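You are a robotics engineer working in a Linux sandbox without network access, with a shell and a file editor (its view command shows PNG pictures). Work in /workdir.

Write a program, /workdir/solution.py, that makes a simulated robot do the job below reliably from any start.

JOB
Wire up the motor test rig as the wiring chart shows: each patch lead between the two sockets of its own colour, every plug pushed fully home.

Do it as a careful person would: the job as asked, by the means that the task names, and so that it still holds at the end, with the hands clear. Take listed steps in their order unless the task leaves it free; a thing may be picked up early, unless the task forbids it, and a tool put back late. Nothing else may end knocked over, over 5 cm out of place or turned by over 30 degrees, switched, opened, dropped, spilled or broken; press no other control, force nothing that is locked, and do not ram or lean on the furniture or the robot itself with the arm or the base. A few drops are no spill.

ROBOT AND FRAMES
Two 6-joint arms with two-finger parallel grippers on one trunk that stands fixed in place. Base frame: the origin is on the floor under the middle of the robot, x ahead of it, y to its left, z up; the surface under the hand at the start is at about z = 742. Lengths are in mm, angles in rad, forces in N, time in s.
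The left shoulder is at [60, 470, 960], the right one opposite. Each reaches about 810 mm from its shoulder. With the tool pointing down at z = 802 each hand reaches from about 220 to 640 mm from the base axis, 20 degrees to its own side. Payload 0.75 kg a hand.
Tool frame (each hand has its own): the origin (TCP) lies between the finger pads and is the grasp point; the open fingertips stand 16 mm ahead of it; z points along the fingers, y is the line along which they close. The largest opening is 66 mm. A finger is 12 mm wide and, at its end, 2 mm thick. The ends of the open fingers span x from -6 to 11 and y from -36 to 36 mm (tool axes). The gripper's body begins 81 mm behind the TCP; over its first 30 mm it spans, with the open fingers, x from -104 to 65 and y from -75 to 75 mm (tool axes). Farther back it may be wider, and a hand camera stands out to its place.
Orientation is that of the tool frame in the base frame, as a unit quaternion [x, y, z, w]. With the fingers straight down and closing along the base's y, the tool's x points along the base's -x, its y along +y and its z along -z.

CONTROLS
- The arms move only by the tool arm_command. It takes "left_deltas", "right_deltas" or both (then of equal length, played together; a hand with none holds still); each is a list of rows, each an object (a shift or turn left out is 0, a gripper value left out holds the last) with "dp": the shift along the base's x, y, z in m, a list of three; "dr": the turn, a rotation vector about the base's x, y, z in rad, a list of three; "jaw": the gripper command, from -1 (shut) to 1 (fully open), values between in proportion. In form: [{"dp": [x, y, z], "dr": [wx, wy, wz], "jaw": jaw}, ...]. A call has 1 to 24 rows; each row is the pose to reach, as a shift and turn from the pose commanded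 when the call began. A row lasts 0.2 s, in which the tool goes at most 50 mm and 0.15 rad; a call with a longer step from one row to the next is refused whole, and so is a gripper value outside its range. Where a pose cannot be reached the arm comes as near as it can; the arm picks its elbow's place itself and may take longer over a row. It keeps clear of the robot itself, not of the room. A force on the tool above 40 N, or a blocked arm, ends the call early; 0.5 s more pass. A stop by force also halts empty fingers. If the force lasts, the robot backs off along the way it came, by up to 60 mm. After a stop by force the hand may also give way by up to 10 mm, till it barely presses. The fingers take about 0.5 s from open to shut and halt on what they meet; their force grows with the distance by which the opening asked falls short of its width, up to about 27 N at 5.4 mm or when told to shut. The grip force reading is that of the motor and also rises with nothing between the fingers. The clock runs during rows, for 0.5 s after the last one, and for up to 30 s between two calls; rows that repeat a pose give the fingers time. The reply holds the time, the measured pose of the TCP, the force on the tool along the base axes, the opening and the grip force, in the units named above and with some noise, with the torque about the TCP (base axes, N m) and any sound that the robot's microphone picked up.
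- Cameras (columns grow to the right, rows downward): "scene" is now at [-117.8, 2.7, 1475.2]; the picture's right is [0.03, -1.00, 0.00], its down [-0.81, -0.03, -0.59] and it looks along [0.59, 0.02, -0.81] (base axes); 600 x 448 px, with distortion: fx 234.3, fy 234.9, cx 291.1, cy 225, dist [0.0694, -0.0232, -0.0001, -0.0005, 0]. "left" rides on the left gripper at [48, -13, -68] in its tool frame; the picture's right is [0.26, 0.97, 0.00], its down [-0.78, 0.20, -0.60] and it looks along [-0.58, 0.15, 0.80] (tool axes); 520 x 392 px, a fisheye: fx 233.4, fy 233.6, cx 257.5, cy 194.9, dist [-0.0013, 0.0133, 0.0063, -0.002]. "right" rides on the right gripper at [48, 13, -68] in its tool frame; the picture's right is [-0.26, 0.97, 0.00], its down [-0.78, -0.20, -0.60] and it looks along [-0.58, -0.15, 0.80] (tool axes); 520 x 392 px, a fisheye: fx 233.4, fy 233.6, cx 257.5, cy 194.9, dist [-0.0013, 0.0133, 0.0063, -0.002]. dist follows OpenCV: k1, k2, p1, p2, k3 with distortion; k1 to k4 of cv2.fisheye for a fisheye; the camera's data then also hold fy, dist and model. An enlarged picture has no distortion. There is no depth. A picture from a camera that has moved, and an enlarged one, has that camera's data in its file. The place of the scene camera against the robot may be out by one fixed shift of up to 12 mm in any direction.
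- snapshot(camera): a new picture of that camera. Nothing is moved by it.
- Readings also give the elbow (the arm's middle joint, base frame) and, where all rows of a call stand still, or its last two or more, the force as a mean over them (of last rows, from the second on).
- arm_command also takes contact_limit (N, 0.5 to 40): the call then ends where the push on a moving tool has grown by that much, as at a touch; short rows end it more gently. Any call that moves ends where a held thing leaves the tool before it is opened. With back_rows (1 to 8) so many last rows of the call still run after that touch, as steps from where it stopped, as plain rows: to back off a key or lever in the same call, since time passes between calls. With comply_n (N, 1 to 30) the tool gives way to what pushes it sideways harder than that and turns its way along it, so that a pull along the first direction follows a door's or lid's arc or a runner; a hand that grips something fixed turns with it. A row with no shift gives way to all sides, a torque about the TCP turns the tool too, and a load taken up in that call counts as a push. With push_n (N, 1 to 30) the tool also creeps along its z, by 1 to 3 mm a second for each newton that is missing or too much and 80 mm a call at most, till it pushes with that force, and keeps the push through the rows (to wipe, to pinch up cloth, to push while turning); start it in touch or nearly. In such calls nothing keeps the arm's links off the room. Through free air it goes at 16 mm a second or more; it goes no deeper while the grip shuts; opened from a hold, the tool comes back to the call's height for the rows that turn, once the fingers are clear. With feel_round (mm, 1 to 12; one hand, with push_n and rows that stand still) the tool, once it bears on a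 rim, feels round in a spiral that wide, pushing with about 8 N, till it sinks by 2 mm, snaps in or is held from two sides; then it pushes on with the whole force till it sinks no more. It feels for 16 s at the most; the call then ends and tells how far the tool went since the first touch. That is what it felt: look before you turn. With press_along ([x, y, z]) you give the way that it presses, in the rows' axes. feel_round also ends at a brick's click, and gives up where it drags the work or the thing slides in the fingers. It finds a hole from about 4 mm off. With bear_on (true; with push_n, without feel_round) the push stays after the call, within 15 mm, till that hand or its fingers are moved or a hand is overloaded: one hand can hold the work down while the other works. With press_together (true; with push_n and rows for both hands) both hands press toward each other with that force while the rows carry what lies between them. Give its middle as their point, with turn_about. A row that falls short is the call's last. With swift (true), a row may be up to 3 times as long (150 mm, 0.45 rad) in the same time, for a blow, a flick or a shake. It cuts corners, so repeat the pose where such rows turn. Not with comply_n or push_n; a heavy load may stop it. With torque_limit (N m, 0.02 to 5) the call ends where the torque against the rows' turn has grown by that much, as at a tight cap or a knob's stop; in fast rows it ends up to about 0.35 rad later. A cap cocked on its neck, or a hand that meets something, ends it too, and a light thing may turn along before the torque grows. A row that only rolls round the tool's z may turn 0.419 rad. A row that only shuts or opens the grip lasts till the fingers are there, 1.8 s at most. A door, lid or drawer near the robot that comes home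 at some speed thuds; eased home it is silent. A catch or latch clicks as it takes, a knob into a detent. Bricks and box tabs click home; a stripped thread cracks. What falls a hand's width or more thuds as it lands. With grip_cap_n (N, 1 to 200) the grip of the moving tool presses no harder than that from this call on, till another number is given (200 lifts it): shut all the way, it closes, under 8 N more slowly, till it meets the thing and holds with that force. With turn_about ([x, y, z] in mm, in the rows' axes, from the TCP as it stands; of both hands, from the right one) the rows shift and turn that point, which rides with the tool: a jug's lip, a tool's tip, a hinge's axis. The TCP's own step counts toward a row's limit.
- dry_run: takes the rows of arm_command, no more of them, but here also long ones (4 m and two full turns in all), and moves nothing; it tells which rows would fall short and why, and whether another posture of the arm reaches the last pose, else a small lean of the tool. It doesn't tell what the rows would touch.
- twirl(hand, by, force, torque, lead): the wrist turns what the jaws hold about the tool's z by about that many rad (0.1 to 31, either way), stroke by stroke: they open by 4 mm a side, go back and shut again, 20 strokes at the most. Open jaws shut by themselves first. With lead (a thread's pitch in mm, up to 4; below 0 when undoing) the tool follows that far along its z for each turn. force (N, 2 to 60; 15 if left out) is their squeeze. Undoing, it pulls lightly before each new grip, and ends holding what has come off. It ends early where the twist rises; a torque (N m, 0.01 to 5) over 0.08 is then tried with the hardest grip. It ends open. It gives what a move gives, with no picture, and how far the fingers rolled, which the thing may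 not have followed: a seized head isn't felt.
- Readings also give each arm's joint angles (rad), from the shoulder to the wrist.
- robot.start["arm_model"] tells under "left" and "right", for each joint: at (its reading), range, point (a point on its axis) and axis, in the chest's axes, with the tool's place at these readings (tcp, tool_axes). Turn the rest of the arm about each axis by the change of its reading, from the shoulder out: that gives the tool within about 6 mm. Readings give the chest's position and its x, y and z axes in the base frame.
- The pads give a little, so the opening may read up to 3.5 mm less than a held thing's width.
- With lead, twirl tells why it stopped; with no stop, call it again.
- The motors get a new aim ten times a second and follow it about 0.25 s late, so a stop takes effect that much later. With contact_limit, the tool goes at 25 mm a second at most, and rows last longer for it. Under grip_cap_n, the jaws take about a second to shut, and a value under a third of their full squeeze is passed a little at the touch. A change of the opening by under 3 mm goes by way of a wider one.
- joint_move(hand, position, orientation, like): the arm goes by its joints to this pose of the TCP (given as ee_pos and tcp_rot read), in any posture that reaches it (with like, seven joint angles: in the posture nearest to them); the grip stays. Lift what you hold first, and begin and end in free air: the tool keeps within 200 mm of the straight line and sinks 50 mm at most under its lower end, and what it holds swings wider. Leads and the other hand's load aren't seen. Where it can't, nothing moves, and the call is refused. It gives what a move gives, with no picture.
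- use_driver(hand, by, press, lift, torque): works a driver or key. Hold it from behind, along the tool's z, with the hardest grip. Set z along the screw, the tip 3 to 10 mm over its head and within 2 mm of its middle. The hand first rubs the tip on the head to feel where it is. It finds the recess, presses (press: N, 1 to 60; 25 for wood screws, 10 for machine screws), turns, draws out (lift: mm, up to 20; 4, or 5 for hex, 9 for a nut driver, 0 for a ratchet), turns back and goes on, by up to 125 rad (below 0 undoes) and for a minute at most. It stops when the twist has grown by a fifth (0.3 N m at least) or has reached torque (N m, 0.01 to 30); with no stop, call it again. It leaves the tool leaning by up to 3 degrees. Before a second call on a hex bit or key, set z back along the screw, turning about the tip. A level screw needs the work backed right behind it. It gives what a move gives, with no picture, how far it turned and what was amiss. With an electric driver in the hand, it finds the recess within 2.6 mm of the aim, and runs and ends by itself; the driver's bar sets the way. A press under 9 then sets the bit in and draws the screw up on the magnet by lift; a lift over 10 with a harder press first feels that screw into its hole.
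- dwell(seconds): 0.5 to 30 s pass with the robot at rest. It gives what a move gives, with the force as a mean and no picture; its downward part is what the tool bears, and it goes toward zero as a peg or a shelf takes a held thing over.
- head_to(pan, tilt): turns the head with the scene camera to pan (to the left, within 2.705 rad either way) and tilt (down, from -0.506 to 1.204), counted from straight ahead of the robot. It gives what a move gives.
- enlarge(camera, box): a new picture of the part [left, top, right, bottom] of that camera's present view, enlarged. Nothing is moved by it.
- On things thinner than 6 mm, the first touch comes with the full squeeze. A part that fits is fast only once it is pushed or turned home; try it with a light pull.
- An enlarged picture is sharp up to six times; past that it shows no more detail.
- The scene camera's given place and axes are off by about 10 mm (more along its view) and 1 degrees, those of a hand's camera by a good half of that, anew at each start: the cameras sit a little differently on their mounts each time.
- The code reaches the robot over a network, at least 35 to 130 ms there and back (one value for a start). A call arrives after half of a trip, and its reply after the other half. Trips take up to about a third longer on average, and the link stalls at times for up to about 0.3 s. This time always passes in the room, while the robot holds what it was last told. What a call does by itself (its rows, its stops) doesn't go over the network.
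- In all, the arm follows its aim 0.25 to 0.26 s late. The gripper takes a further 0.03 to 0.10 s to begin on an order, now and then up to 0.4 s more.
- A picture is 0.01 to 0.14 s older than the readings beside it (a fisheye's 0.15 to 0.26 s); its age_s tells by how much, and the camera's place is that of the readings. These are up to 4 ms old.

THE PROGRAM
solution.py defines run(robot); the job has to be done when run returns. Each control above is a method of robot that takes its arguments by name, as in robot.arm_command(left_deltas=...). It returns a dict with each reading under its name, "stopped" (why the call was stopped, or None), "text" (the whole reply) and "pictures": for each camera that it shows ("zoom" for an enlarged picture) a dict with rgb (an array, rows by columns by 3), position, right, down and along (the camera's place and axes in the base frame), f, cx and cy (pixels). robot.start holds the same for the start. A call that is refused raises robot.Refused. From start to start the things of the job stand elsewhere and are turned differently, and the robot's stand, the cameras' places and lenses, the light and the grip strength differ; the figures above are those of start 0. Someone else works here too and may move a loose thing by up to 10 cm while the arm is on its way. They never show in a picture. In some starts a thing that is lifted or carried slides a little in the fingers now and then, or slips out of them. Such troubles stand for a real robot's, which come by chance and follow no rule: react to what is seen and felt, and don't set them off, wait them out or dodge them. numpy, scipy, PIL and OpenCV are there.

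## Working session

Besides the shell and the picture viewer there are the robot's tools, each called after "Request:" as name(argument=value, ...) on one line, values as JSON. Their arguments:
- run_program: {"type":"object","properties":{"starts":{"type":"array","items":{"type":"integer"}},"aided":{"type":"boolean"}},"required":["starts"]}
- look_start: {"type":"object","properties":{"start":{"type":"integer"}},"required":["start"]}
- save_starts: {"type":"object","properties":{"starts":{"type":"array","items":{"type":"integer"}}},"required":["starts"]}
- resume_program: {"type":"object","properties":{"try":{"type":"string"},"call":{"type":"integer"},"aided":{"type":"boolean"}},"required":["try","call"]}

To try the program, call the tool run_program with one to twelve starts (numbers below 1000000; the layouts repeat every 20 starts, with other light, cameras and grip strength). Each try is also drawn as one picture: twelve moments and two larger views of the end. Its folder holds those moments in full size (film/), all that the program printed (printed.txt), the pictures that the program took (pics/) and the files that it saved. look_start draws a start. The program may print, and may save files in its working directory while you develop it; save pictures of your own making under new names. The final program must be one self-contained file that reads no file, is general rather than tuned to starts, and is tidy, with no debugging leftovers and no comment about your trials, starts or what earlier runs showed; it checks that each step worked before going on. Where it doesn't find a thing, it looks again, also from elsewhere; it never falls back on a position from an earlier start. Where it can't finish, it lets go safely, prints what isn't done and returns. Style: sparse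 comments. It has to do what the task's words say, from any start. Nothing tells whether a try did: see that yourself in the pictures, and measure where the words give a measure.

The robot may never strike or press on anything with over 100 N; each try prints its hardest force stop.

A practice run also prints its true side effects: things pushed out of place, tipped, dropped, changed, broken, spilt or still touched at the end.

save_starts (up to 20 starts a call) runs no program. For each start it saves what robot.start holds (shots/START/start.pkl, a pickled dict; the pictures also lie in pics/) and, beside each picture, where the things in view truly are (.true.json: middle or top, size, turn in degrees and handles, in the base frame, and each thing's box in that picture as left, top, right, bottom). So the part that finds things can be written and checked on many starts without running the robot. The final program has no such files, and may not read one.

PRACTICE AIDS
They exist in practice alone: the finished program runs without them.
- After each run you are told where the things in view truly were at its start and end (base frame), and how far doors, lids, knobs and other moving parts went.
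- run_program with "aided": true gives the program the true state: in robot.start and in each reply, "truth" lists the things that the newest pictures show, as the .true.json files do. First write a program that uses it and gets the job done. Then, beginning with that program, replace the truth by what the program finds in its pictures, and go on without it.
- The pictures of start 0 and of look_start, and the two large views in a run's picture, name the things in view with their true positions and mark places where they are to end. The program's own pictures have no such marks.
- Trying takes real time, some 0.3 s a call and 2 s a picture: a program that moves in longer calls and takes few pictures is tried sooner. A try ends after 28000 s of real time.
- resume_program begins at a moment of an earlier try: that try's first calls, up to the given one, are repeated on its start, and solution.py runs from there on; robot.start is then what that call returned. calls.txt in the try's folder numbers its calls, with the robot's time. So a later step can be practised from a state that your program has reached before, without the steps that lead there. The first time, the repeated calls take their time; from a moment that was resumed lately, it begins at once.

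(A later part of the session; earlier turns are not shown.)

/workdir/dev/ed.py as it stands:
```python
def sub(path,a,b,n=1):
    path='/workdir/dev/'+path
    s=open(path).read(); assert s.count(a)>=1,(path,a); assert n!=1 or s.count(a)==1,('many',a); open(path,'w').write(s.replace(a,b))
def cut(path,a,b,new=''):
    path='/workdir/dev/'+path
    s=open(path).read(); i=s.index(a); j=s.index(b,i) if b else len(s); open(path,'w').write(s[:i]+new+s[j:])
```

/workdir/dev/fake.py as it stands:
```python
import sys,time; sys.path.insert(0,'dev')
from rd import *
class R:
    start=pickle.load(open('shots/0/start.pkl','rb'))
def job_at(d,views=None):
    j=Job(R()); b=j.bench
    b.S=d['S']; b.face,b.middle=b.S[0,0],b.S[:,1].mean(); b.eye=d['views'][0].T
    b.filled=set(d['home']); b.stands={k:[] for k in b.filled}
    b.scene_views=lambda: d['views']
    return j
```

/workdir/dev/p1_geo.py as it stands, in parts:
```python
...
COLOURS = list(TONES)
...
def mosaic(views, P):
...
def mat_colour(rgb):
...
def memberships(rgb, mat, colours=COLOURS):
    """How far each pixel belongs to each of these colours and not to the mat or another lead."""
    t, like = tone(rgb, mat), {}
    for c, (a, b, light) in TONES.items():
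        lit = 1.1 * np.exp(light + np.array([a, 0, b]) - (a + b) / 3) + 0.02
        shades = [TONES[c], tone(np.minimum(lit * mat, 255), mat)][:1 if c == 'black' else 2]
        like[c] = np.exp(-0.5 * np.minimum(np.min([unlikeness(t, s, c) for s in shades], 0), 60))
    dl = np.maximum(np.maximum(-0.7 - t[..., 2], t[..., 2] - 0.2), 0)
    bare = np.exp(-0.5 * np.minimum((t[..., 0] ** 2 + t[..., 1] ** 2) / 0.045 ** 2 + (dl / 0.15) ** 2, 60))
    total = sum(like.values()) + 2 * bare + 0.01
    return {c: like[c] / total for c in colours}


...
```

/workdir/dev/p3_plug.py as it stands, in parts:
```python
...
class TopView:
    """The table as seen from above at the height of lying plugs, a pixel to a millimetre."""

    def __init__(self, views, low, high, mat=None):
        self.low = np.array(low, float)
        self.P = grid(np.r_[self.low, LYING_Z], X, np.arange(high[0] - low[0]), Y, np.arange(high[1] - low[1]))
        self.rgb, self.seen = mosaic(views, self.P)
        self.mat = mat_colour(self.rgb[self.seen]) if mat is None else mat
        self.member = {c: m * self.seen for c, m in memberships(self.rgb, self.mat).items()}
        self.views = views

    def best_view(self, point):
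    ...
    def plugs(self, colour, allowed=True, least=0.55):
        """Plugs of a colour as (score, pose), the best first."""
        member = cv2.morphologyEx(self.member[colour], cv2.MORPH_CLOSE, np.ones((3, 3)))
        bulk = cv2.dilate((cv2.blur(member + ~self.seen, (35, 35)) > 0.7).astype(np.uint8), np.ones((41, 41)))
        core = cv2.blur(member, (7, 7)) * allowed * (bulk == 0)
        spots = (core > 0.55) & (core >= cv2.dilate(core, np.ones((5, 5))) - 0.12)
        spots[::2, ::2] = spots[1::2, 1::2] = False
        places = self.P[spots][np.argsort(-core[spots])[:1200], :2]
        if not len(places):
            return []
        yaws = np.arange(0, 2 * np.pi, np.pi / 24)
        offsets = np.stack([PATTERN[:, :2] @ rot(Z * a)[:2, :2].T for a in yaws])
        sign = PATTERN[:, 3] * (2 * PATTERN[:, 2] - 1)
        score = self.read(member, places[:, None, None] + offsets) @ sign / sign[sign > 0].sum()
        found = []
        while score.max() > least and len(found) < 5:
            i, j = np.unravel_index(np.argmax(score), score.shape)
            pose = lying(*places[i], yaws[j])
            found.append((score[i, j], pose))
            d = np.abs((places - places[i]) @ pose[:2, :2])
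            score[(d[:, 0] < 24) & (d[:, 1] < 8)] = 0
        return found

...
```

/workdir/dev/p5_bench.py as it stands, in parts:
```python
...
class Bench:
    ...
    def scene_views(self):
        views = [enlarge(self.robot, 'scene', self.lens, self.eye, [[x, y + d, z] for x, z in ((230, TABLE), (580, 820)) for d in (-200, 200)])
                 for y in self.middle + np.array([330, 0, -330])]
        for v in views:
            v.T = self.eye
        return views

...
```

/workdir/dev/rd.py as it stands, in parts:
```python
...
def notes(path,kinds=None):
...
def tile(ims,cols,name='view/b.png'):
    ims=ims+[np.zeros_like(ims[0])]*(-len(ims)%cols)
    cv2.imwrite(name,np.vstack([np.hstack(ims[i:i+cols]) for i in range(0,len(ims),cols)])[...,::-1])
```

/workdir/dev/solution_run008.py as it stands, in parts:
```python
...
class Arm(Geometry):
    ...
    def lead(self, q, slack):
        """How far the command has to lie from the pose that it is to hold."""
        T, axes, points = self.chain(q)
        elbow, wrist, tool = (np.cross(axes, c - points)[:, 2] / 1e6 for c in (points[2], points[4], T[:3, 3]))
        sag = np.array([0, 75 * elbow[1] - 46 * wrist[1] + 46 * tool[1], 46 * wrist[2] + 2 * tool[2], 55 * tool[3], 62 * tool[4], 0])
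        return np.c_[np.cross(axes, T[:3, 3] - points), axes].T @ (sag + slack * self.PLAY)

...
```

View /workdir/view/b.png

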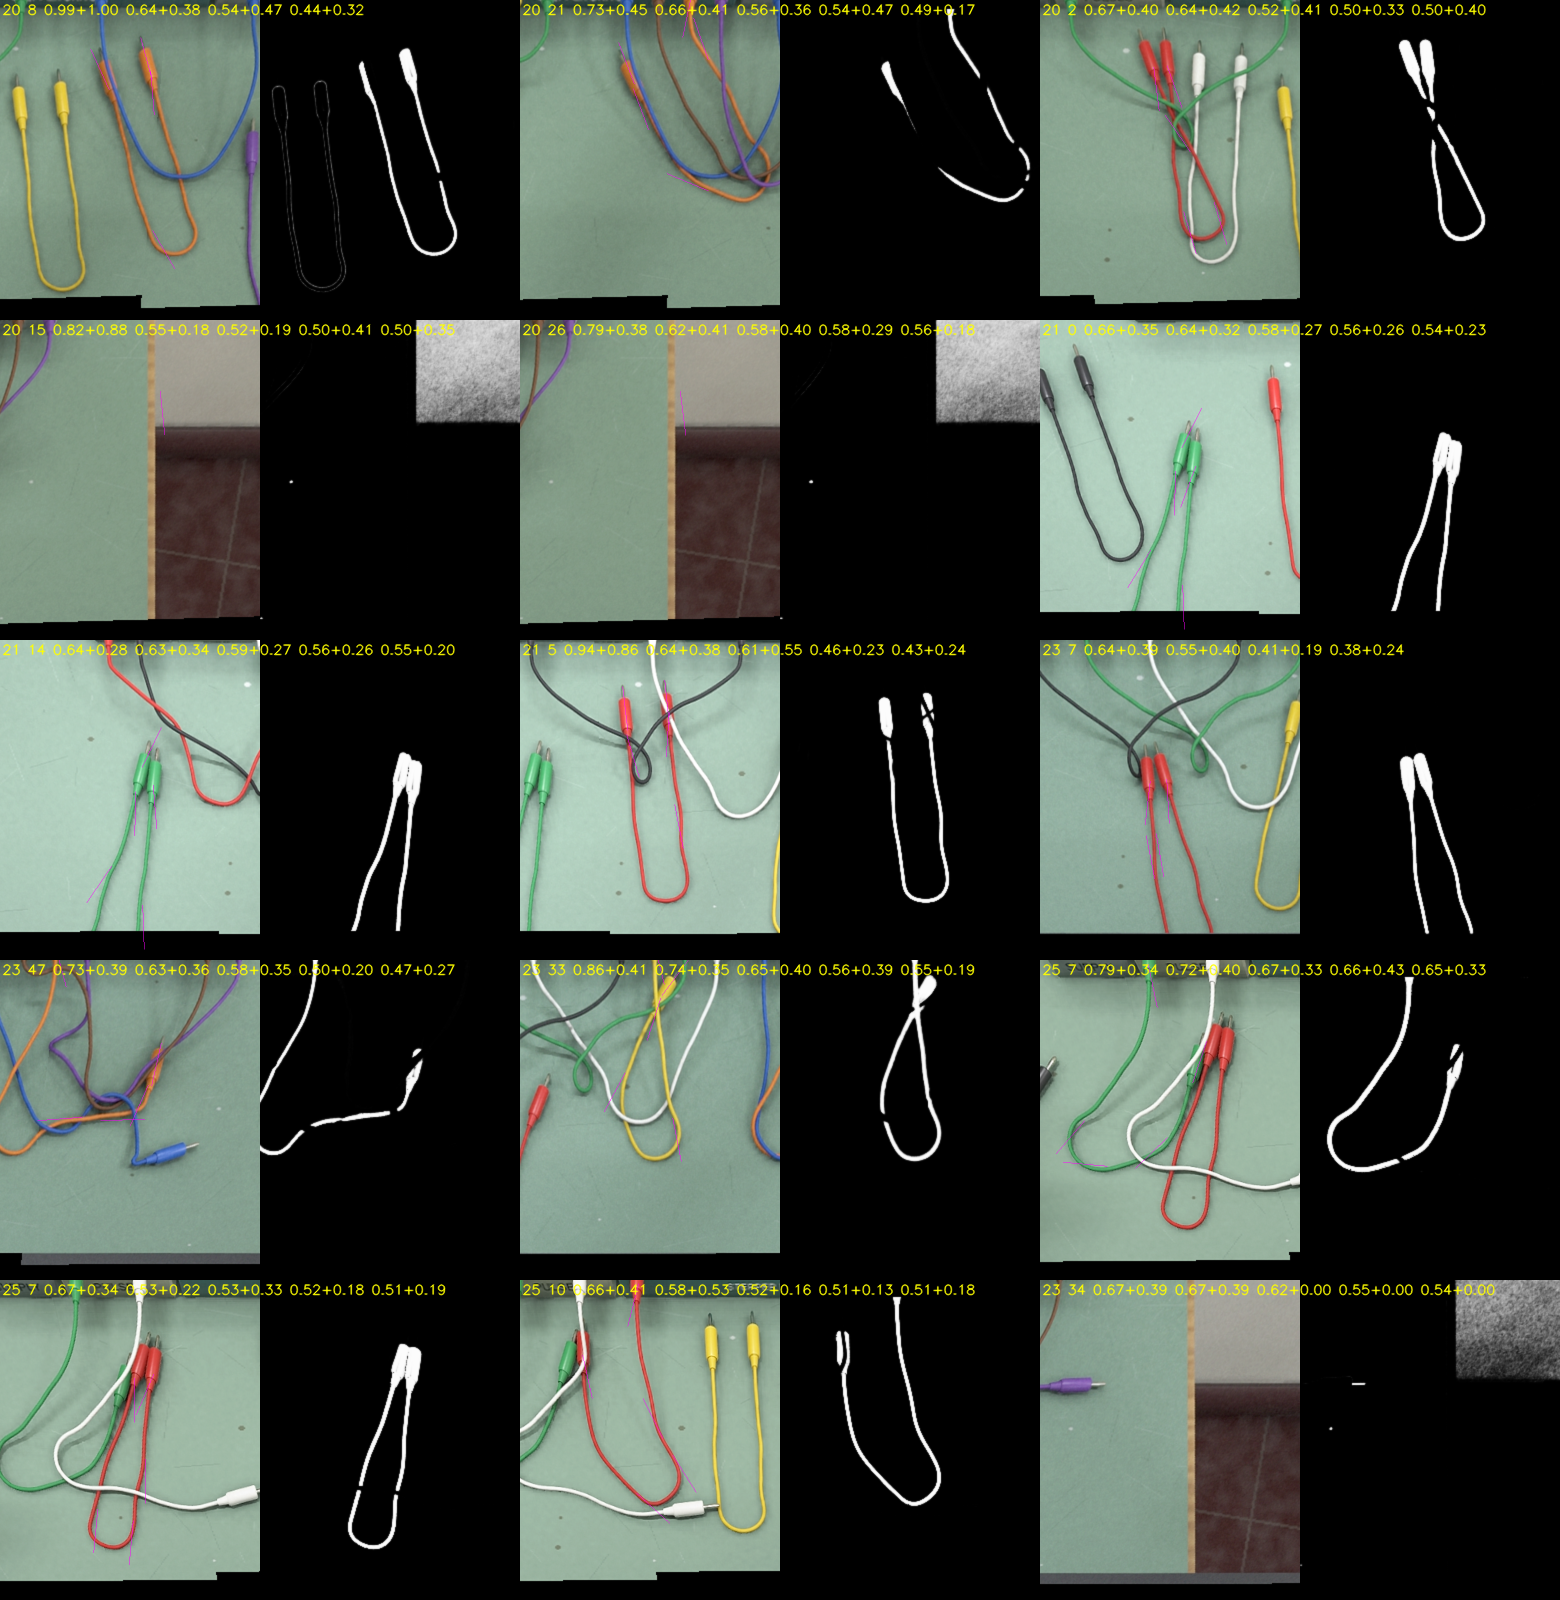

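```bash
cd /workdir && python3 - <<'E'
import sys; sys.path.insert(0,'dev')
from ed import *
sub('p1_geo.py','''    bare = np.exp(-0.5 * np.minimum((t[..., 0] ** 2 + t[..., 1] ** 2) / 0.045 ** 2 + (dl / 0.15) ** 2, 60))
    total = sum(like.values()) + 2 * bare + 0.01
''','''    like['mat'] = 2 * np.exp(-0.5 * np.minimum((t[..., 0] ** 2 + t[..., 1] ** 2) / 0.045 ** 2 + (dl / 0.15) ** 2, 60))
    total = sum(like.values()) + 0.01
''')
sub('p1_geo.py','''"""How far each pixel belongs to each of these colours and not to the mat or another lead."""''','''"""How far each pixel belongs to each of these colours of leads, or to the 'mat'."""''')
sub('p3_plug.py','''        self.rgb, self.seen = mosaic(views, self.P)
        self.mat = mat_colour(self.rgb[self.seen]) if mat is None else mat
        self.member = {c: m * self.seen for c, m in memberships(self.rgb, self.mat).items()}
        self.views = views
''','''        self.rgb, seen = mosaic(views, self.P)
        self.mat, self.views = mat_colour(self.rgb[seen]), views
        member = memberships(self.rgb, self.mat, COLOURS + ['mat'])
        bare = cv2.blur(member.pop('mat') * seen, (3, 3)) > 0.8
        table = cv2.morphologyEx(bare.astype(np.uint8), cv2.MORPH_CLOSE, np.ones((45, 45))) * seen
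        self.member = {c: m * table for c, m in member.items()}
''')
sub('p3_plug.py','def __init__(self, views, low, high, mat=None):','def __init__(self, views, low, high):')
sub('p3_plug.py','''        bulk = cv2.dilate((cv2.blur(member + ~self.seen, (35, 35)) > 0.7).astype(np.uint8), np.ones((41, 41)))
        core = cv2.blur(member, (7, 7)) * allowed * (bulk == 0)
''','''        core = cv2.blur(member, (7, 7)) * allowed
''')
E
cat > dev/t9.py <<'E'
import sys; sys.path.insert(0,'dev')
from fake import *
ims=[]
for a in sys.argv[1:]:
    run,idx=a.split(':'); idx=list(map(int,idx.split(',')))
    for i,(k,t,d) in enumerate(notes('runs/'+run,('look',))):
        if i not in idx: continue
        b=job_at(d).bench; top=TopView(b.scene_views(),(200,b.middle-520),(640,b.middle+520))
        pal=dict(red=(255,0,0),green=(0,255,0),yellow=(255,255,0),orange=(255,140,0),blue=(0,80,255),purple=(180,0,255),brown=(140,70,20),black=(90,90,90),white=(255,255,255))
        m=sum(top.member[c][...,None]*np.array(pal[c]) for c in pal)+30*(sum(top.member.values())>0)[...,None]
        ims+=[cv2.resize(x.clip(0,255).astype(np.uint8)[::-1,::-1],None,fx=.75,fy=.75,interpolation=cv2.INTER_AREA) for x in (top.rgb,m)]
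tile(ims,2)
E
python3 dev/t9.py 014_start20:15 014_start21:14 014_start23:47 014_start25:25 && echo ok
```

```text
ok
```

View /workdir/view/b.png

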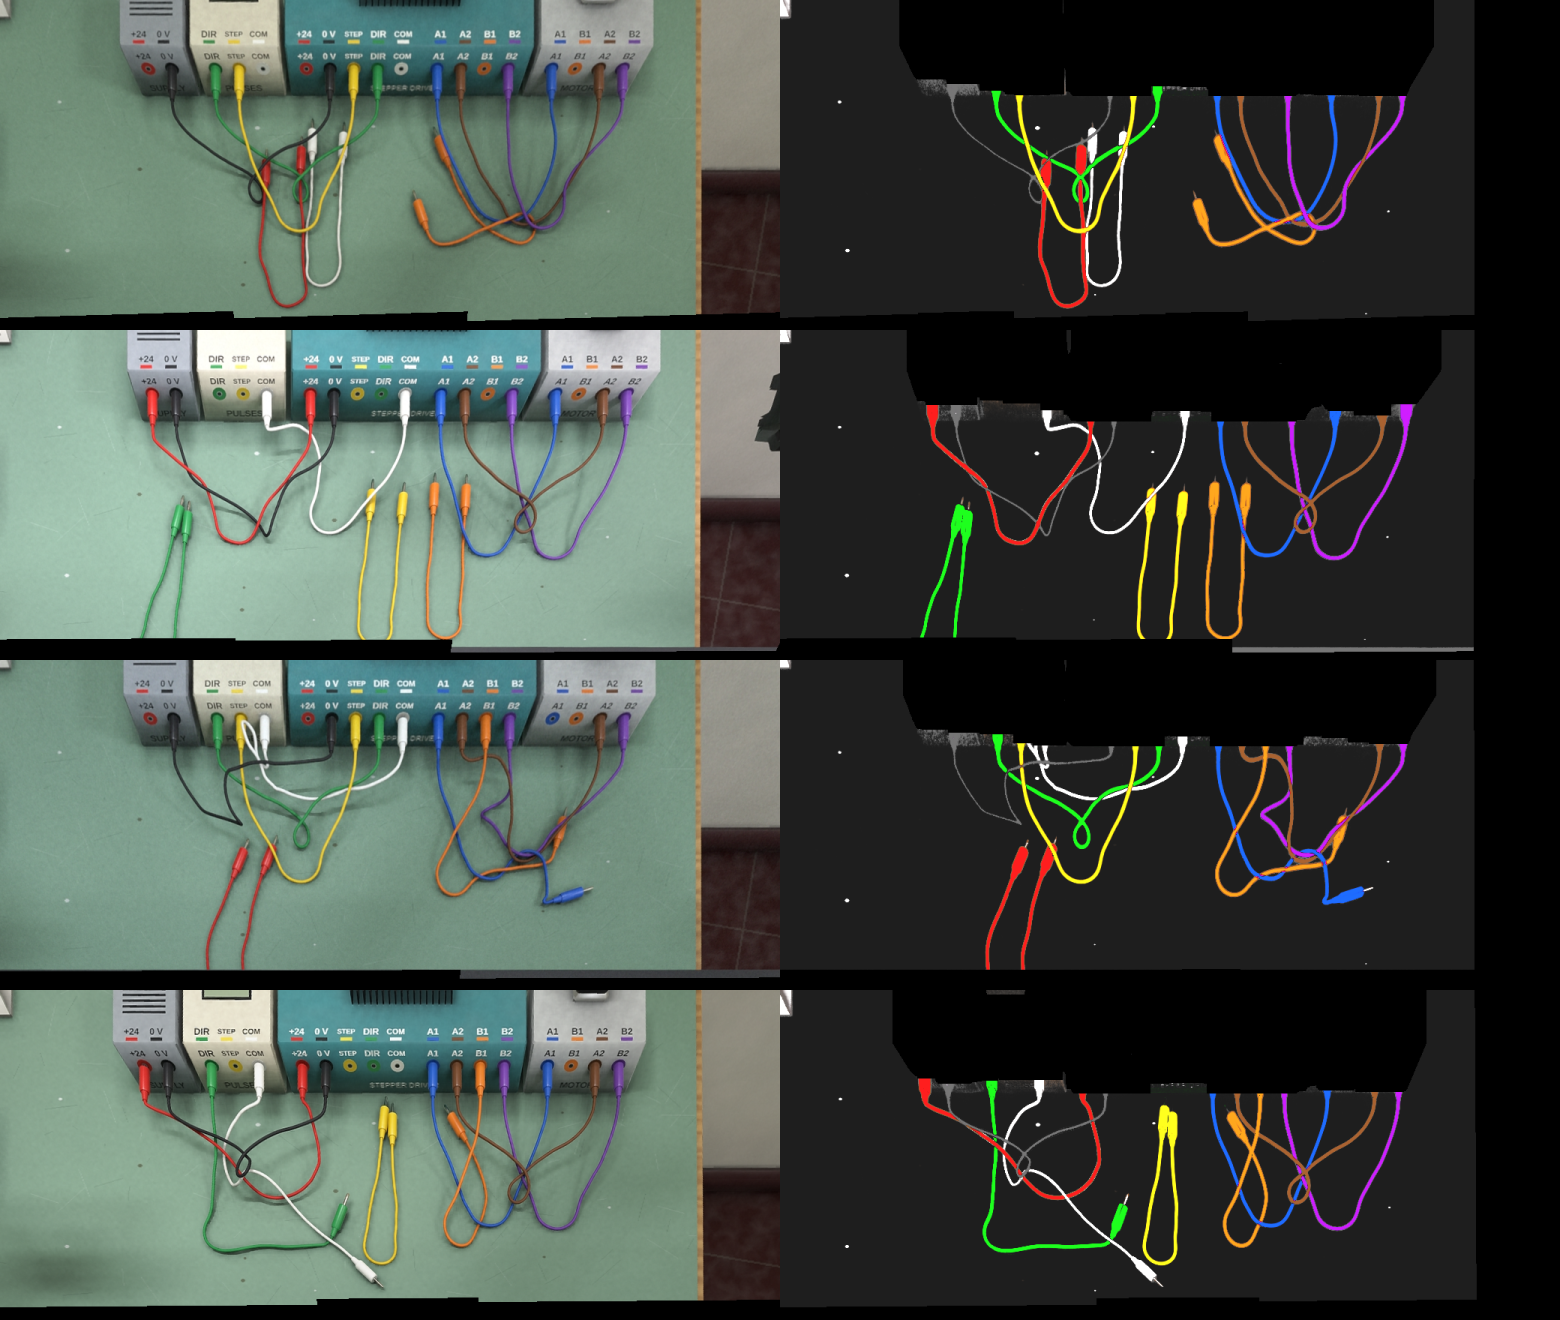

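```bash
cd /workdir && ls && ls dev && wc -l dev/p*.py && cat dev/p1_geo.py dev/p2_arm.py
```

```text
build.py
dev
pics
runs
sheet.py
shots
solution.py
start0
view
__pycache__
a1.py
a2.py
a3.py
a4.py
a5.py
a6.py
a7.py
a8.py
b1.pkl
b1.py
b2.pkl
b2.py
b3.py
c1.py
c2.py
c3.py
c4.py
c5.py
c6.py
c7.py
c8.py
cal.pkl
cam.py
ed.py
ex.py
f1.py
f2.py
fake.py
h1.py
h2.py
h3.pkl
h3.py
h4.py
h5.pkl
h5.py
h6.py
h7.py
held.pkl
k1.py
k2.py
k3.py
k4.py
k5.py
kin.py
m1.py
old
p1_geo.py
p2_arm.py
p3_plug.py
p4_hand.py
p5_bench.py
p6_job.py
pnp.pkl
rd.py
s1.py
s2.py
s3.py
s4.py
scenes.pkl
sheet.py
solution_run008.py
st1.py
st2.py
st3.pkl
st3.py
st4.py
t1.py
t2.py
t3.py
t4.py
t5.py
t6.py
t7.py
t8.py
t9.py
v1.py
v2.py
v3.py
v4.py
v5.py
v6.py
v7.py
v8.py
vis.py
x
  289 dev/p1_geo.py
  146 dev/p2_arm.py
  175 dev/p3_plug.py
  141 dev/p4_hand.py
  156 dev/p5_bench.py
  436 dev/p6_job.py
 1343 total
from collections import Counter, namedtuple
from itertools import combinations, product

import cv2
import numpy as np
from scipy.optimize import least_squares
from scipy.spatial.transform import Rotation as Rot

# Lengths in mm. The world frame is the base frame, tied to the rig as the scene camera sees it.
TABLE = 742.0
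SOCKET_Z = TABLE + 42.0
DISC_R = 9.0
SOCKETS = [('red', 0), ('black', 30), ('green', 85), ('yellow', 115), ('white', 145), ('red', 200), ('black', 230),
           ('yellow', 260), ('green', 290), ('white', 320), ('blue', 365), ('brown', 395), ('orange', 425),
           ('purple', 455), ('blue', 510), ('orange', 540), ('brown', 570), ('purple', 600)]
ALONG = np.array([s[1] for s in SOCKETS], float)

# A plug's frame lies in the middle of its barrel, with x toward the pin.
BARREL_R, BARREL_END, PIN_END, TAIL_END = 5.95, 14.4, 30.4, -25.6
TAIL_R = (4.2, 2.8)
LYING_Z = TABLE + BARREL_R
CABLE = 330.0

# Log colour against the mat: red - green, blue - green, lightness.
TONES = dict(red=(1.3, 0.02, -0.45), green=(-0.62, -0.38, -0.4), yellow=(0.34, -1.08, 0.0), orange=(0.72, -0.62, -0.15),
             blue=(-0.32, 0.73, -0.34), purple=(0.58, 0.82, -0.2), brown=(0.48, -0.17, -0.7), black=(0.14, 0.1, -0.8),
             white=(0.17, 0.11, 0.4))
COLOURS = list(TONES)
X, Y, Z = np.eye(3)
import pickle, time, os  #dbg
np.set_printoptions(precision=2, suppress=True, linewidth=220)  #dbg
DBG = dict(file=None, log=None, t=0)  #dbg
def note(kind, **data):  #dbg
    if 'reply' in data: DBG['t'] = data['reply']['clock']; data['reply'] = {k: v for k, v in data['reply'].items() if k != 'pictures'}  #dbg
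    data = {k: dict(v.__dict__, isview=1) if isinstance(v, View) else [dict(w.__dict__, isview=1) for w in v] if k == 'views' else v for k, v in data.items()}  #dbg
    if DBG['file']: pickle.dump((kind, DBG['t'], data), DBG['file']); DBG['file'].flush()  #dbg
def log(*a):  #dbg
    print('%6.1f' % DBG['t'], *a, file=DBG['log'], flush=True)  #dbg


def rot(v):
    return cv2.Rodrigues(np.array(v, float))[0]


def rotvec(R):
    return Rot.from_matrix(R).as_rotvec()


def frame(R=np.eye(3), p=(0, 0, 0)):
    T = np.eye(4)
    T[:3, :3], T[:3, 3] = R, p
    return T


def inverse(T):
    return frame(T[:3, :3].T, -T[:3, :3].T @ T[:3, 3])


def apply(T, P):
    return np.asarray(P) @ T[:3, :3].T + T[:3, 3]


def unit(v):
    return v / (np.linalg.norm(v, axis=-1, keepdims=True) + 1e-12)


def nudge(T, x):
    return frame(rot(x[3:6]) @ T[:3, :3], T[:3, 3] + x[:3])


def shifted(T, d):
    return frame(p=d) @ T


def difference(a, b):
    return np.r_[a[:3, 3] - b[:3, 3], rotvec(a[:3, :3] @ b[:3, :3].T)]


def sigmoid(x):
    return 1 / (1 + np.exp(-np.clip(x, -30, 30)))


def grid(origin, a, us, b, vs):
    return origin + np.asarray(us)[:, None, None] * a + np.asarray(vs)[None, :, None] * b


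def peak(m):
    i, j = np.unravel_index(np.argmax(m), m.shape)
    if not (0 < i < m.shape[0] - 1 and 0 < j < m.shape[1] - 1):
        return None

    def off(a, b, c):
        return 0.5 * (a - c) / min(a - 2 * b + c, -1e-9)
    return i + off(*m[i - 1:i + 2, j]), j + off(*m[i, j - 1:j + 2]), m[i, j]


class View:
    """A picture with the pose of its camera: `told` as given, `T` as corrected."""

    def __init__(self, pic):
        self.rgb = pic['rgb']
        self.f = np.array([pic['f'], pic.get('fy', pic['f'])])
        self.c = np.array([pic['cx'], pic['cy']])
        self.dist, self.fisheye = pic.get('dist'), pic.get('model') == 'fisheye'
        axes = Rot.from_matrix(np.array([pic['right'], pic['down'], pic['along']]).T).as_matrix()
        self.T = self.told = frame(axes, pic['position'])

    def local(self, P):
        return (P - self.T[:3, 3]) @ self.T[:3, :3]

    def pixels(self, c):
        d = self.dist
        if self.fisheye:
            r = np.hypot(c[..., 0], c[..., 1]) + 1e-9
            t = np.arctan2(r, c[..., 2])
            k = t * np.polyval([*d[::-1], 1], t * t) / r
        else:
            k = 1 / np.maximum(c[..., 2], 1e-3)
            if d is not None:
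                r2 = np.minimum((c[..., 0] ** 2 + c[..., 1] ** 2) * k * k, 3)
                k = k * (1 + d[0] * r2 + d[1] * r2 * r2)
        return c[..., :2] * k[..., None] * self.f + self.c

    def project(self, P):
        return self.pixels(self.local(P))

    def at(self, uv):
        uv = uv.astype(np.float32)
        h, w = self.rgb.shape[:2]
        ok = (uv[..., 0] >= 0) & (uv[..., 1] >= 0) & (uv[..., 0] <= w - 1) & (uv[..., 1] <= h - 1)
        return cv2.remap(self.rgb, uv, None, cv2.INTER_LINEAR, borderMode=cv2.BORDER_REPLICATE).astype(np.float32), ok

    def sample(self, P):
        return self.at(self.project(P))


def mosaic(views, P):
    im, seen = np.zeros(P.shape, np.float32), np.zeros(P.shape[:2], bool)
    for v in views:
        a, ok = v.sample(P)
        im[ok] = a[ok]
        seen |= ok
    return im, seen


def mat_colour(rgb):
    c = rgb.reshape(-1, 3)[::7].astype(np.float32) + 1
    a, b = c[:, 0] / c[:, 1], c[:, 2] / c[:, 1]
    c = c[(a > 0.68) & (a < 0.93) & (b > 0.72) & (b < 0.99) & (c[:, 1] > 70) & (c[:, 1] < 250)]
    if len(c) < 50:
        return np.array([135, 160, 138], np.float32)
    return np.median(c[c[:, 1] >= np.percentile(c[:, 1], 30)], 0)


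def tone(rgb, mat):
    v = np.log(rgb / mat + 0.1) - np.float32(np.log(1.1))
    return np.stack([v[..., 0] - v[..., 1], v[..., 2] - v[..., 1], v.mean(-1)], -1)


def unlikeness(t, centre, colour):
    """Squared distance of tones from a shade of a lead's colour, in standard deviations."""
    a, b, light = map(float, centre)
    m = float(np.hypot(a, b))
    along = (t[..., 0] * a + t[..., 1] * b) / m - m
    across = (t[..., 1] * a - t[..., 0] * b) / m
    dl = t[..., 2] - light
    if colour in ('black', 'white'):
        dl = np.maximum(dl if colour == 'black' else -dl, 0)
        return (along / 0.07) ** 2 + (across / 0.06) ** 2 + (dl / (0.3 if colour == 'black' else 0.15)) ** 2
    return (along / (0.02 + 0.2 * m)) ** 2 + (across / (0.05 + 0.06 * m)) ** 2 + (dl / 0.4) ** 2


def memberships(rgb, mat, colours=COLOURS):
    """How far each pixel belongs to each of these colours of leads, or to the 'mat'."""
    t, like = tone(rgb, mat), {}
    for c, (a, b, light) in TONES.items():
        lit = 1.1 * np.exp(light + np.array([a, 0, b]) - (a + b) / 3) + 0.02
        shades = [TONES[c], tone(np.minimum(lit * mat, 255), mat)][:1 if c == 'black' else 2]
        like[c] = np.exp(-0.5 * np.minimum(np.min([unlikeness(t, s, c) for s in shades], 0), 60))
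    dl = np.maximum(np.maximum(-0.7 - t[..., 2], t[..., 2] - 0.2), 0)
    like['mat'] = 2 * np.exp(-0.5 * np.minimum((t[..., 0] ** 2 + t[..., 1] ** 2) / 0.045 ** 2 + (dl / 0.15) ** 2, 60))
    total = sum(like.values()) + 0.01
    return {c: like[c] / total for c in colours}


def socket_shapes(u, v):
    """What a socket on its panel is made of: ground, slope of the light, disc, hole and metal ring."""
    r = np.hypot(u, v)
    return np.stack([np.ones_like(r), v] + [sigmoid((a - r) / 0.3) for a in (DISC_R, 2.2, 3.0)], 1)


def disc_fit(im, step):
    """At each place of a face-on picture: the share of its variance that a socket explains, and the disc's colour."""
    n = int(12 / step)
    v, u = np.mgrid[-n:n + 1, -n:n + 1] * step
    r = np.hypot(u, v)
    use = r <= 12
    Q = np.linalg.qr(socket_shapes(u[use], v[use]))[0]

    def corr(img, w):
        k = np.zeros(r.shape, np.float32)
        k[use] = w
        return cv2.filter2D(img, -1, k)[n:-n, n:-n]
    im = im - 128
    parts = [(corr(im, q) ** 2).sum(-1) for q in Q.T]
    total = corr((im * im).sum(-1), 1) - parts[0] - parts[1]
    ring = (r[use] > 4) & (r[use] < 7.5)
    return sum(parts[2:]) / (np.maximum(total, 0) + 40 * use.sum()), corr(im, ring / ring.sum()) + 128, n


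def match_row(views, x, y, half, least, tolerance):
    """Finds the row of sockets near the plane at x. Returns {socket: place on that plane}."""
    step = 0.75
    P = grid(np.array([x, y, SOCKET_Z]), -Z, np.arange(-110, 110, step), -Y, np.arange(-half, half, step))
    im, ok = mosaic(views, P)
    score, colour, n = disc_fit(im, step)
    hit = (score == cv2.dilate(score, np.ones((21, 21)))) & (score > 0.35) & ok[n:-n, n:-n]
    order = np.argsort(-score[hit])[:40]
    C, t = P[n:-n, n:-n][hit][order], tone(colour[hit][order], mat_colour(views[0].rgb))
    hue = np.array([np.hypot(*(t[:, :2] - TONES[c][:2]).T) / (0.2 + 0.35 * np.hypot(*TONES[c][:2])) for c, _ in SOCKETS])
    pairs = np.argwhere(hue < 1)
    best, found = 0, {}
    for i, a in pairs:
        for j, b in pairs[pairs[:, 0] > i]:
            along = (C[b] - C[a]) / (ALONG[j] - ALONG[i])
            if 0.7 < -along[1] < 1.4 and abs(along[2]) < 0.2:
                d = np.linalg.norm((C[a] + np.outer(ALONG - ALONG[i], along))[:, None] - C, axis=2) + 99 * (hue > 1)
                good = np.flatnonzero(d.min(1) < tolerance)
                worth = (2 - d.min(1)[good] / tolerance).sum()
                if worth > best and len(good) >= least:
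                    best, found = worth, {k: C[d[k].argmin()] for k in good}
    return found


def depth_in(uv, corners):
    """How many pixels each point lies inside the hull of the corners."""
    hull = cv2.convexHull(corners.astype(np.float32))[:, 0]
    edge = unit(np.roll(hull, -1, 0) - hull)
    normal = np.stack([-edge[:, 1], edge[:, 0]], 1)
    return (uv @ normal.T - (hull * normal).sum(1)).min(-1)


def find_socket(view, centre, reach, hidden=()):
    """Where an empty socket shows within `reach` of its expected place, or None. `hidden` are bodies before it."""
    g = np.arange(-reach - 11, reach + 11, 0.5)
    P = grid(centre, Z, g, Y, g)
    uv = view.project(P)
    im, ok = view.at(uv)
    for corners in hidden:
        ok &= depth_in(uv, view.project(corners)) < -0.01 * view.f[0]
    rgb, (u, v) = im[ok], (P[ok] - centre)[:, 1:].T

    def misfit(c, use):
        A = socket_shapes(u[use] - c[0], v[use] - c[1])
        return [rgb[use] - B @ np.linalg.solve(B.T @ B + 1e-3 * np.eye(B.shape[1]), B.T @ rgb[use]) for B in (A, A[:, :2], A[:, :3])]

    def near(c, r=11):
        return np.hypot(u - c[0], v - c[1]) < r

    def merit(c):
        if near(c, 4).sum() < 60:
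            return 0, 0
        full, ground, disc = [(e * e).sum() + 10 * len(e) for e in misfit(c, near(c))]
        return 1 - full / ground, 1 - full / disc
    steps = np.arange(-reach, reach + 0.1, 1.5)
    c = max(((a, b) for a in steps for b in steps), key=lambda c: sum(merit(c)))
    if sum(merit(c)) > 0.3:
        use = near(c)
        c = least_squares(lambda x: misfit(x, use)[0].ravel(), c, loss='soft_l1', f_scale=8, xtol=1e-3, ftol=1e-4).x
    whole, core = merit(c)
    DBG['sock'] = whole, core  #dbg
    return centre + np.r_[0, c] if whole > 0.45 and core > 0.12 and np.abs(c).max() < reach + 1 else None


def find_rig(views):
    """The sockets' places, and the scene camera's pose corrected to agree with them."""
    v = views[0]
    eye = v.T[:3, 3]
    hits = match_row(views, 535.0, 0, 620, 12, 3)
    if not hits:
        return None
    K, P = list(hits), np.array(list(hits.values()))
    level = eye + (P - eye) * ((SOCKET_Z - eye[2]) / (P[:, 2] - eye[2]))[:, None]
    S = np.array([level[:, 0].mean(), (level[:, 1] + ALONG[K]).mean(), SOCKET_Z]) - np.outer(ALONG, Y)
    rays = unit(v.local(P))

    def cost(x):
        return np.r_[(unit(apply(inverse(nudge(v.told, x)), S[K])) - rays).ravel() / 3e-4, x[:3] / 10, x[3:] / 0.015]
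    return S, nudge(v.told, least_squares(cost, np.zeros(6), x_scale=[1, 1, 1, .001, .001, .001]).x)
from p1_geo import *
#--


def finger(gap, side, length=30):
    """Corners of the last part of a finger in the tool frame; the first is the tip nearest to the camera."""
    edges = (6, -0.2, 0, 0.03), (6, 0.133, 0.8, 0.607), (-6, -0.133, 0, 0.03), (-6, -0.133, 0.8, 0.607)
    return np.array([[x + dx * s, side * (gap / 2 + y + dy * s), 16 - s] for s in (0, length) for x, dx, y, dy in edges])


def fingertips(gap):
    return np.array([finger(gap, side)[0] for side in (1, -1)])


def find_fingertip(view, tool, gap, side, reach):
    """The ray to a fingertip in the axes of an enlarged picture, or None."""
    corners = view.project(apply(tool, finger(gap, side)))
    n, m = int(view.f[0] * 0.07), int(view.f[0] * reach / 90)
    centre = np.round(corners[0])

    def window(k):
        return grid(centre, np.array([0, 1]), np.arange(-k, k + 1), np.array([1, 0]), np.arange(-k, k + 1))
    shape = sigmoid(-depth_in(window(n), corners) / 0.6).astype(np.float32)
    grey = view.at(window(n + m))[0].max(-1)
    p = peak(cv2.matchTemplate(np.minimum(grey, 0.8 * mat_colour(view.rgb)[1]), shape, cv2.TM_CCOEFF_NORMED))
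    if p is None or p[2] < 0.85:
        return None
    return unit(np.r_[(corners[0] + [p[1] - m, p[0] - m] - view.c) / view.f, 1])


def turns(axes, points, angles):
    """The transforms of turns about lines, for arrays of them."""
    R = Rot.from_rotvec((axes * angles[..., None]).reshape(-1, 3)).as_matrix().reshape(*angles.shape, 3, 3)
    T = np.zeros((*angles.shape, 4, 4))
    T[..., :3, :3], T[..., 3, 3] = R, 1
    T[..., :3, 3] = points - (R @ points[..., None])[..., 0]
    return T


class Geometry:
    """An arm's kinematics, and a model of how its true pose departs from its readings, learnt from its camera."""
    JOINTS = [0, 1, 3, 4, 5, 6]
    # Base shift, joint offsets, joint give under load, joint gains, camera shift and turn.
    SPREAD = np.r_[15, 15, 3, [0.035] * 6, [0.012] * 6, [0.004] * 6, [5] * 3, [0.009] * 3]

    def __init__(self, start, hand):
        model, chest = start['arm_model'][hand], np.array(start['chest position'])
        self.q0 = np.array(model['at'])[self.JOINTS]
        self.points = np.array(model['point'])[self.JOINTS] + chest
        self.axes = unit(np.array(model['axis'])[self.JOINTS])
        self.tool0 = frame(Rot.from_matrix(np.array(model['tool_axes']).T).as_matrix(), np.array(model['tcp']) + chest)
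        self.wrist = apply(inverse(self.tool0), self.points[4])
        _, axes, points = self.chain(np.zeros(6))
        upper, fore = points[2] - points[1], points[4] - points[2]
        self.signs, self.links = np.round(axes.sum(1)), np.linalg.norm([upper, fore], axis=1)
        self.crook = np.arctan2(upper[0], upper[2])
        self.mount = inverse(read_pose(start, hand)) @ View(start['pictures'][hand]).told
        self.x = np.zeros(len(self.SPREAD))
        self.postures, self.sights, self.tips = [], [], []

    def chain(self, q):
        T, axes, points = np.eye(4), [], []
        for a, p, step in zip(self.axes, self.points, turns(self.axes, self.points, q - self.q0)):
            axes.append(T[:3, :3] @ a)
            points.append(apply(T, p))
            T = T @ step
        return T @ self.tool0, np.array(axes), np.array(points)

    def angles(self, read):
        """The joint angles for a pose, with the elbow up and the wrist bent forward."""
        d = apply(read, self.wrist) - self.points[1]
        reach, lean, yaw = np.linalg.norm(d), np.arctan2(np.hypot(d[0], d[1]), d[2]), np.arctan2(d[1], d[0])
        up, down = np.arccos(np.clip((self.links ** 2 + reach ** 2 - self.links[::-1] ** 2) / (2 * self.links * reach), -1, 1))
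        M = (rot(Z * yaw) @ rot(Y * (lean + down))).T @ read[:3, :3]
        return self.signs * [yaw, lean - up - self.crook, up + down + self.crook,
                             np.arctan2(M[1, 2], M[0, 2]), np.arccos(np.clip(M[2, 2], -1, 1)), np.arctan2(M[2, 1], -M[2, 0])]

    def strain(self, goal):
        """The cost of a true pose near full stretch or a straight wrist; infinite where the arm mustn't go."""
        read = self.to_read(goal, 1)
        q, reach = np.abs(self.angles(read)), np.linalg.norm(apply(read, self.wrist) - self.points[1])
        x, _, z = apply(goal, self.wrist)
        if not (200 < reach < 588 and 0.25 < q[4] < 2.05 and q[3] < 2.3 and q[5] < 2.8) or (x < 185 and z < 960):
            return np.inf
        return max(reach - 545, 0) / 30 + max(0.45 - q[4], 0) * 5

    def posture(self, q):
        T, axes, points = self.chain(q)
        load = np.array([(points[4] + T[:3, 3]) / 2] * 3 + [T[:3, 3]] * 3)
        return axes, points, np.cross(axes, load - points)[:, 2] / 300, q - self.q0

    @staticmethod
    def departure(x, axes, points, lever, q):
        steps = turns(axes, points, x[3:9] + x[9:15] * lever + x[15:21] * q)
        T = frame(p=x[:3])
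        for i in range(6):
            T = T @ steps[..., i, :, :]
        return T

    def true(self, read, q):
        return self.departure(self.x, *self.posture(q)) @ read

    def to_read(self, goal, rounds=3):
        read = goal
        for _ in range(rounds):
            read = inverse(self.departure(self.x, *self.posture(self.angles(read)))) @ goal
        return read

    def place(self, view, q):
        """Corrects a hand picture's pose, and notes the true pose of the tool in it."""
        view.q, view.read = q, view.told @ inverse(self.mount)
        view.tool = self.true(view.read, q)
        view.T = view.tool @ nudge(self.mount, self.x[21:])
        return view

    def saw(self, view, found, known):
        """Notes that things at the `known` places show where the view would put `found`."""
        if len(known):
            self.postures.append((*self.posture(view.q), view.read))
        for a, b in zip(found, known):
            ray = view.local(a)
            self.sights.append((len(self.postures) - 1, unit(ray), b, (0.15 + np.linalg.norm(ray) / 1000) / np.linalg.norm(ray)))

    def learn(self):
        tip_rays, tip_places = np.reshape(self.tips, (-1, 2, 3)).transpose(1, 0, 2)
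        if self.sights:
            *posture, read = map(np.array, zip(*self.postures))
            index, rays, places, noise = map(np.array, zip(*self.sights))

        def cost(y):
            x = y * self.SPREAD
            mount = nudge(self.mount, x[21:])
            e = (unit(apply(inverse(mount), tip_places)) - tip_rays) / 0.001
            if self.sights:
                T = (self.departure(x, *posture) @ read @ mount)[index]
                seen = unit(((places - T[:, :3, 3])[:, None] @ T[:, :3, :3])[:, 0])
                e = np.r_[(seen - rays) / noise[:, None], e]
            size = (e * e).sum(1, keepdims=True) / 4 + 1e-9
            return np.r_[(e * np.sqrt(2 * (np.sqrt(1 + size) - 1) / size)).ravel(), y]
        fit = least_squares(cost, self.x / self.SPREAD, xtol=1e-4, ftol=1e-4, max_nfev=30)
        self.x = fit.x * self.SPREAD
        self.fit = fit  #dbg


def read_pose(reply, hand):
    return frame(Rot.from_quat(reply[hand + '_tcp_rot']).as_matrix(), reply[hand + '_ee_pos'])
```

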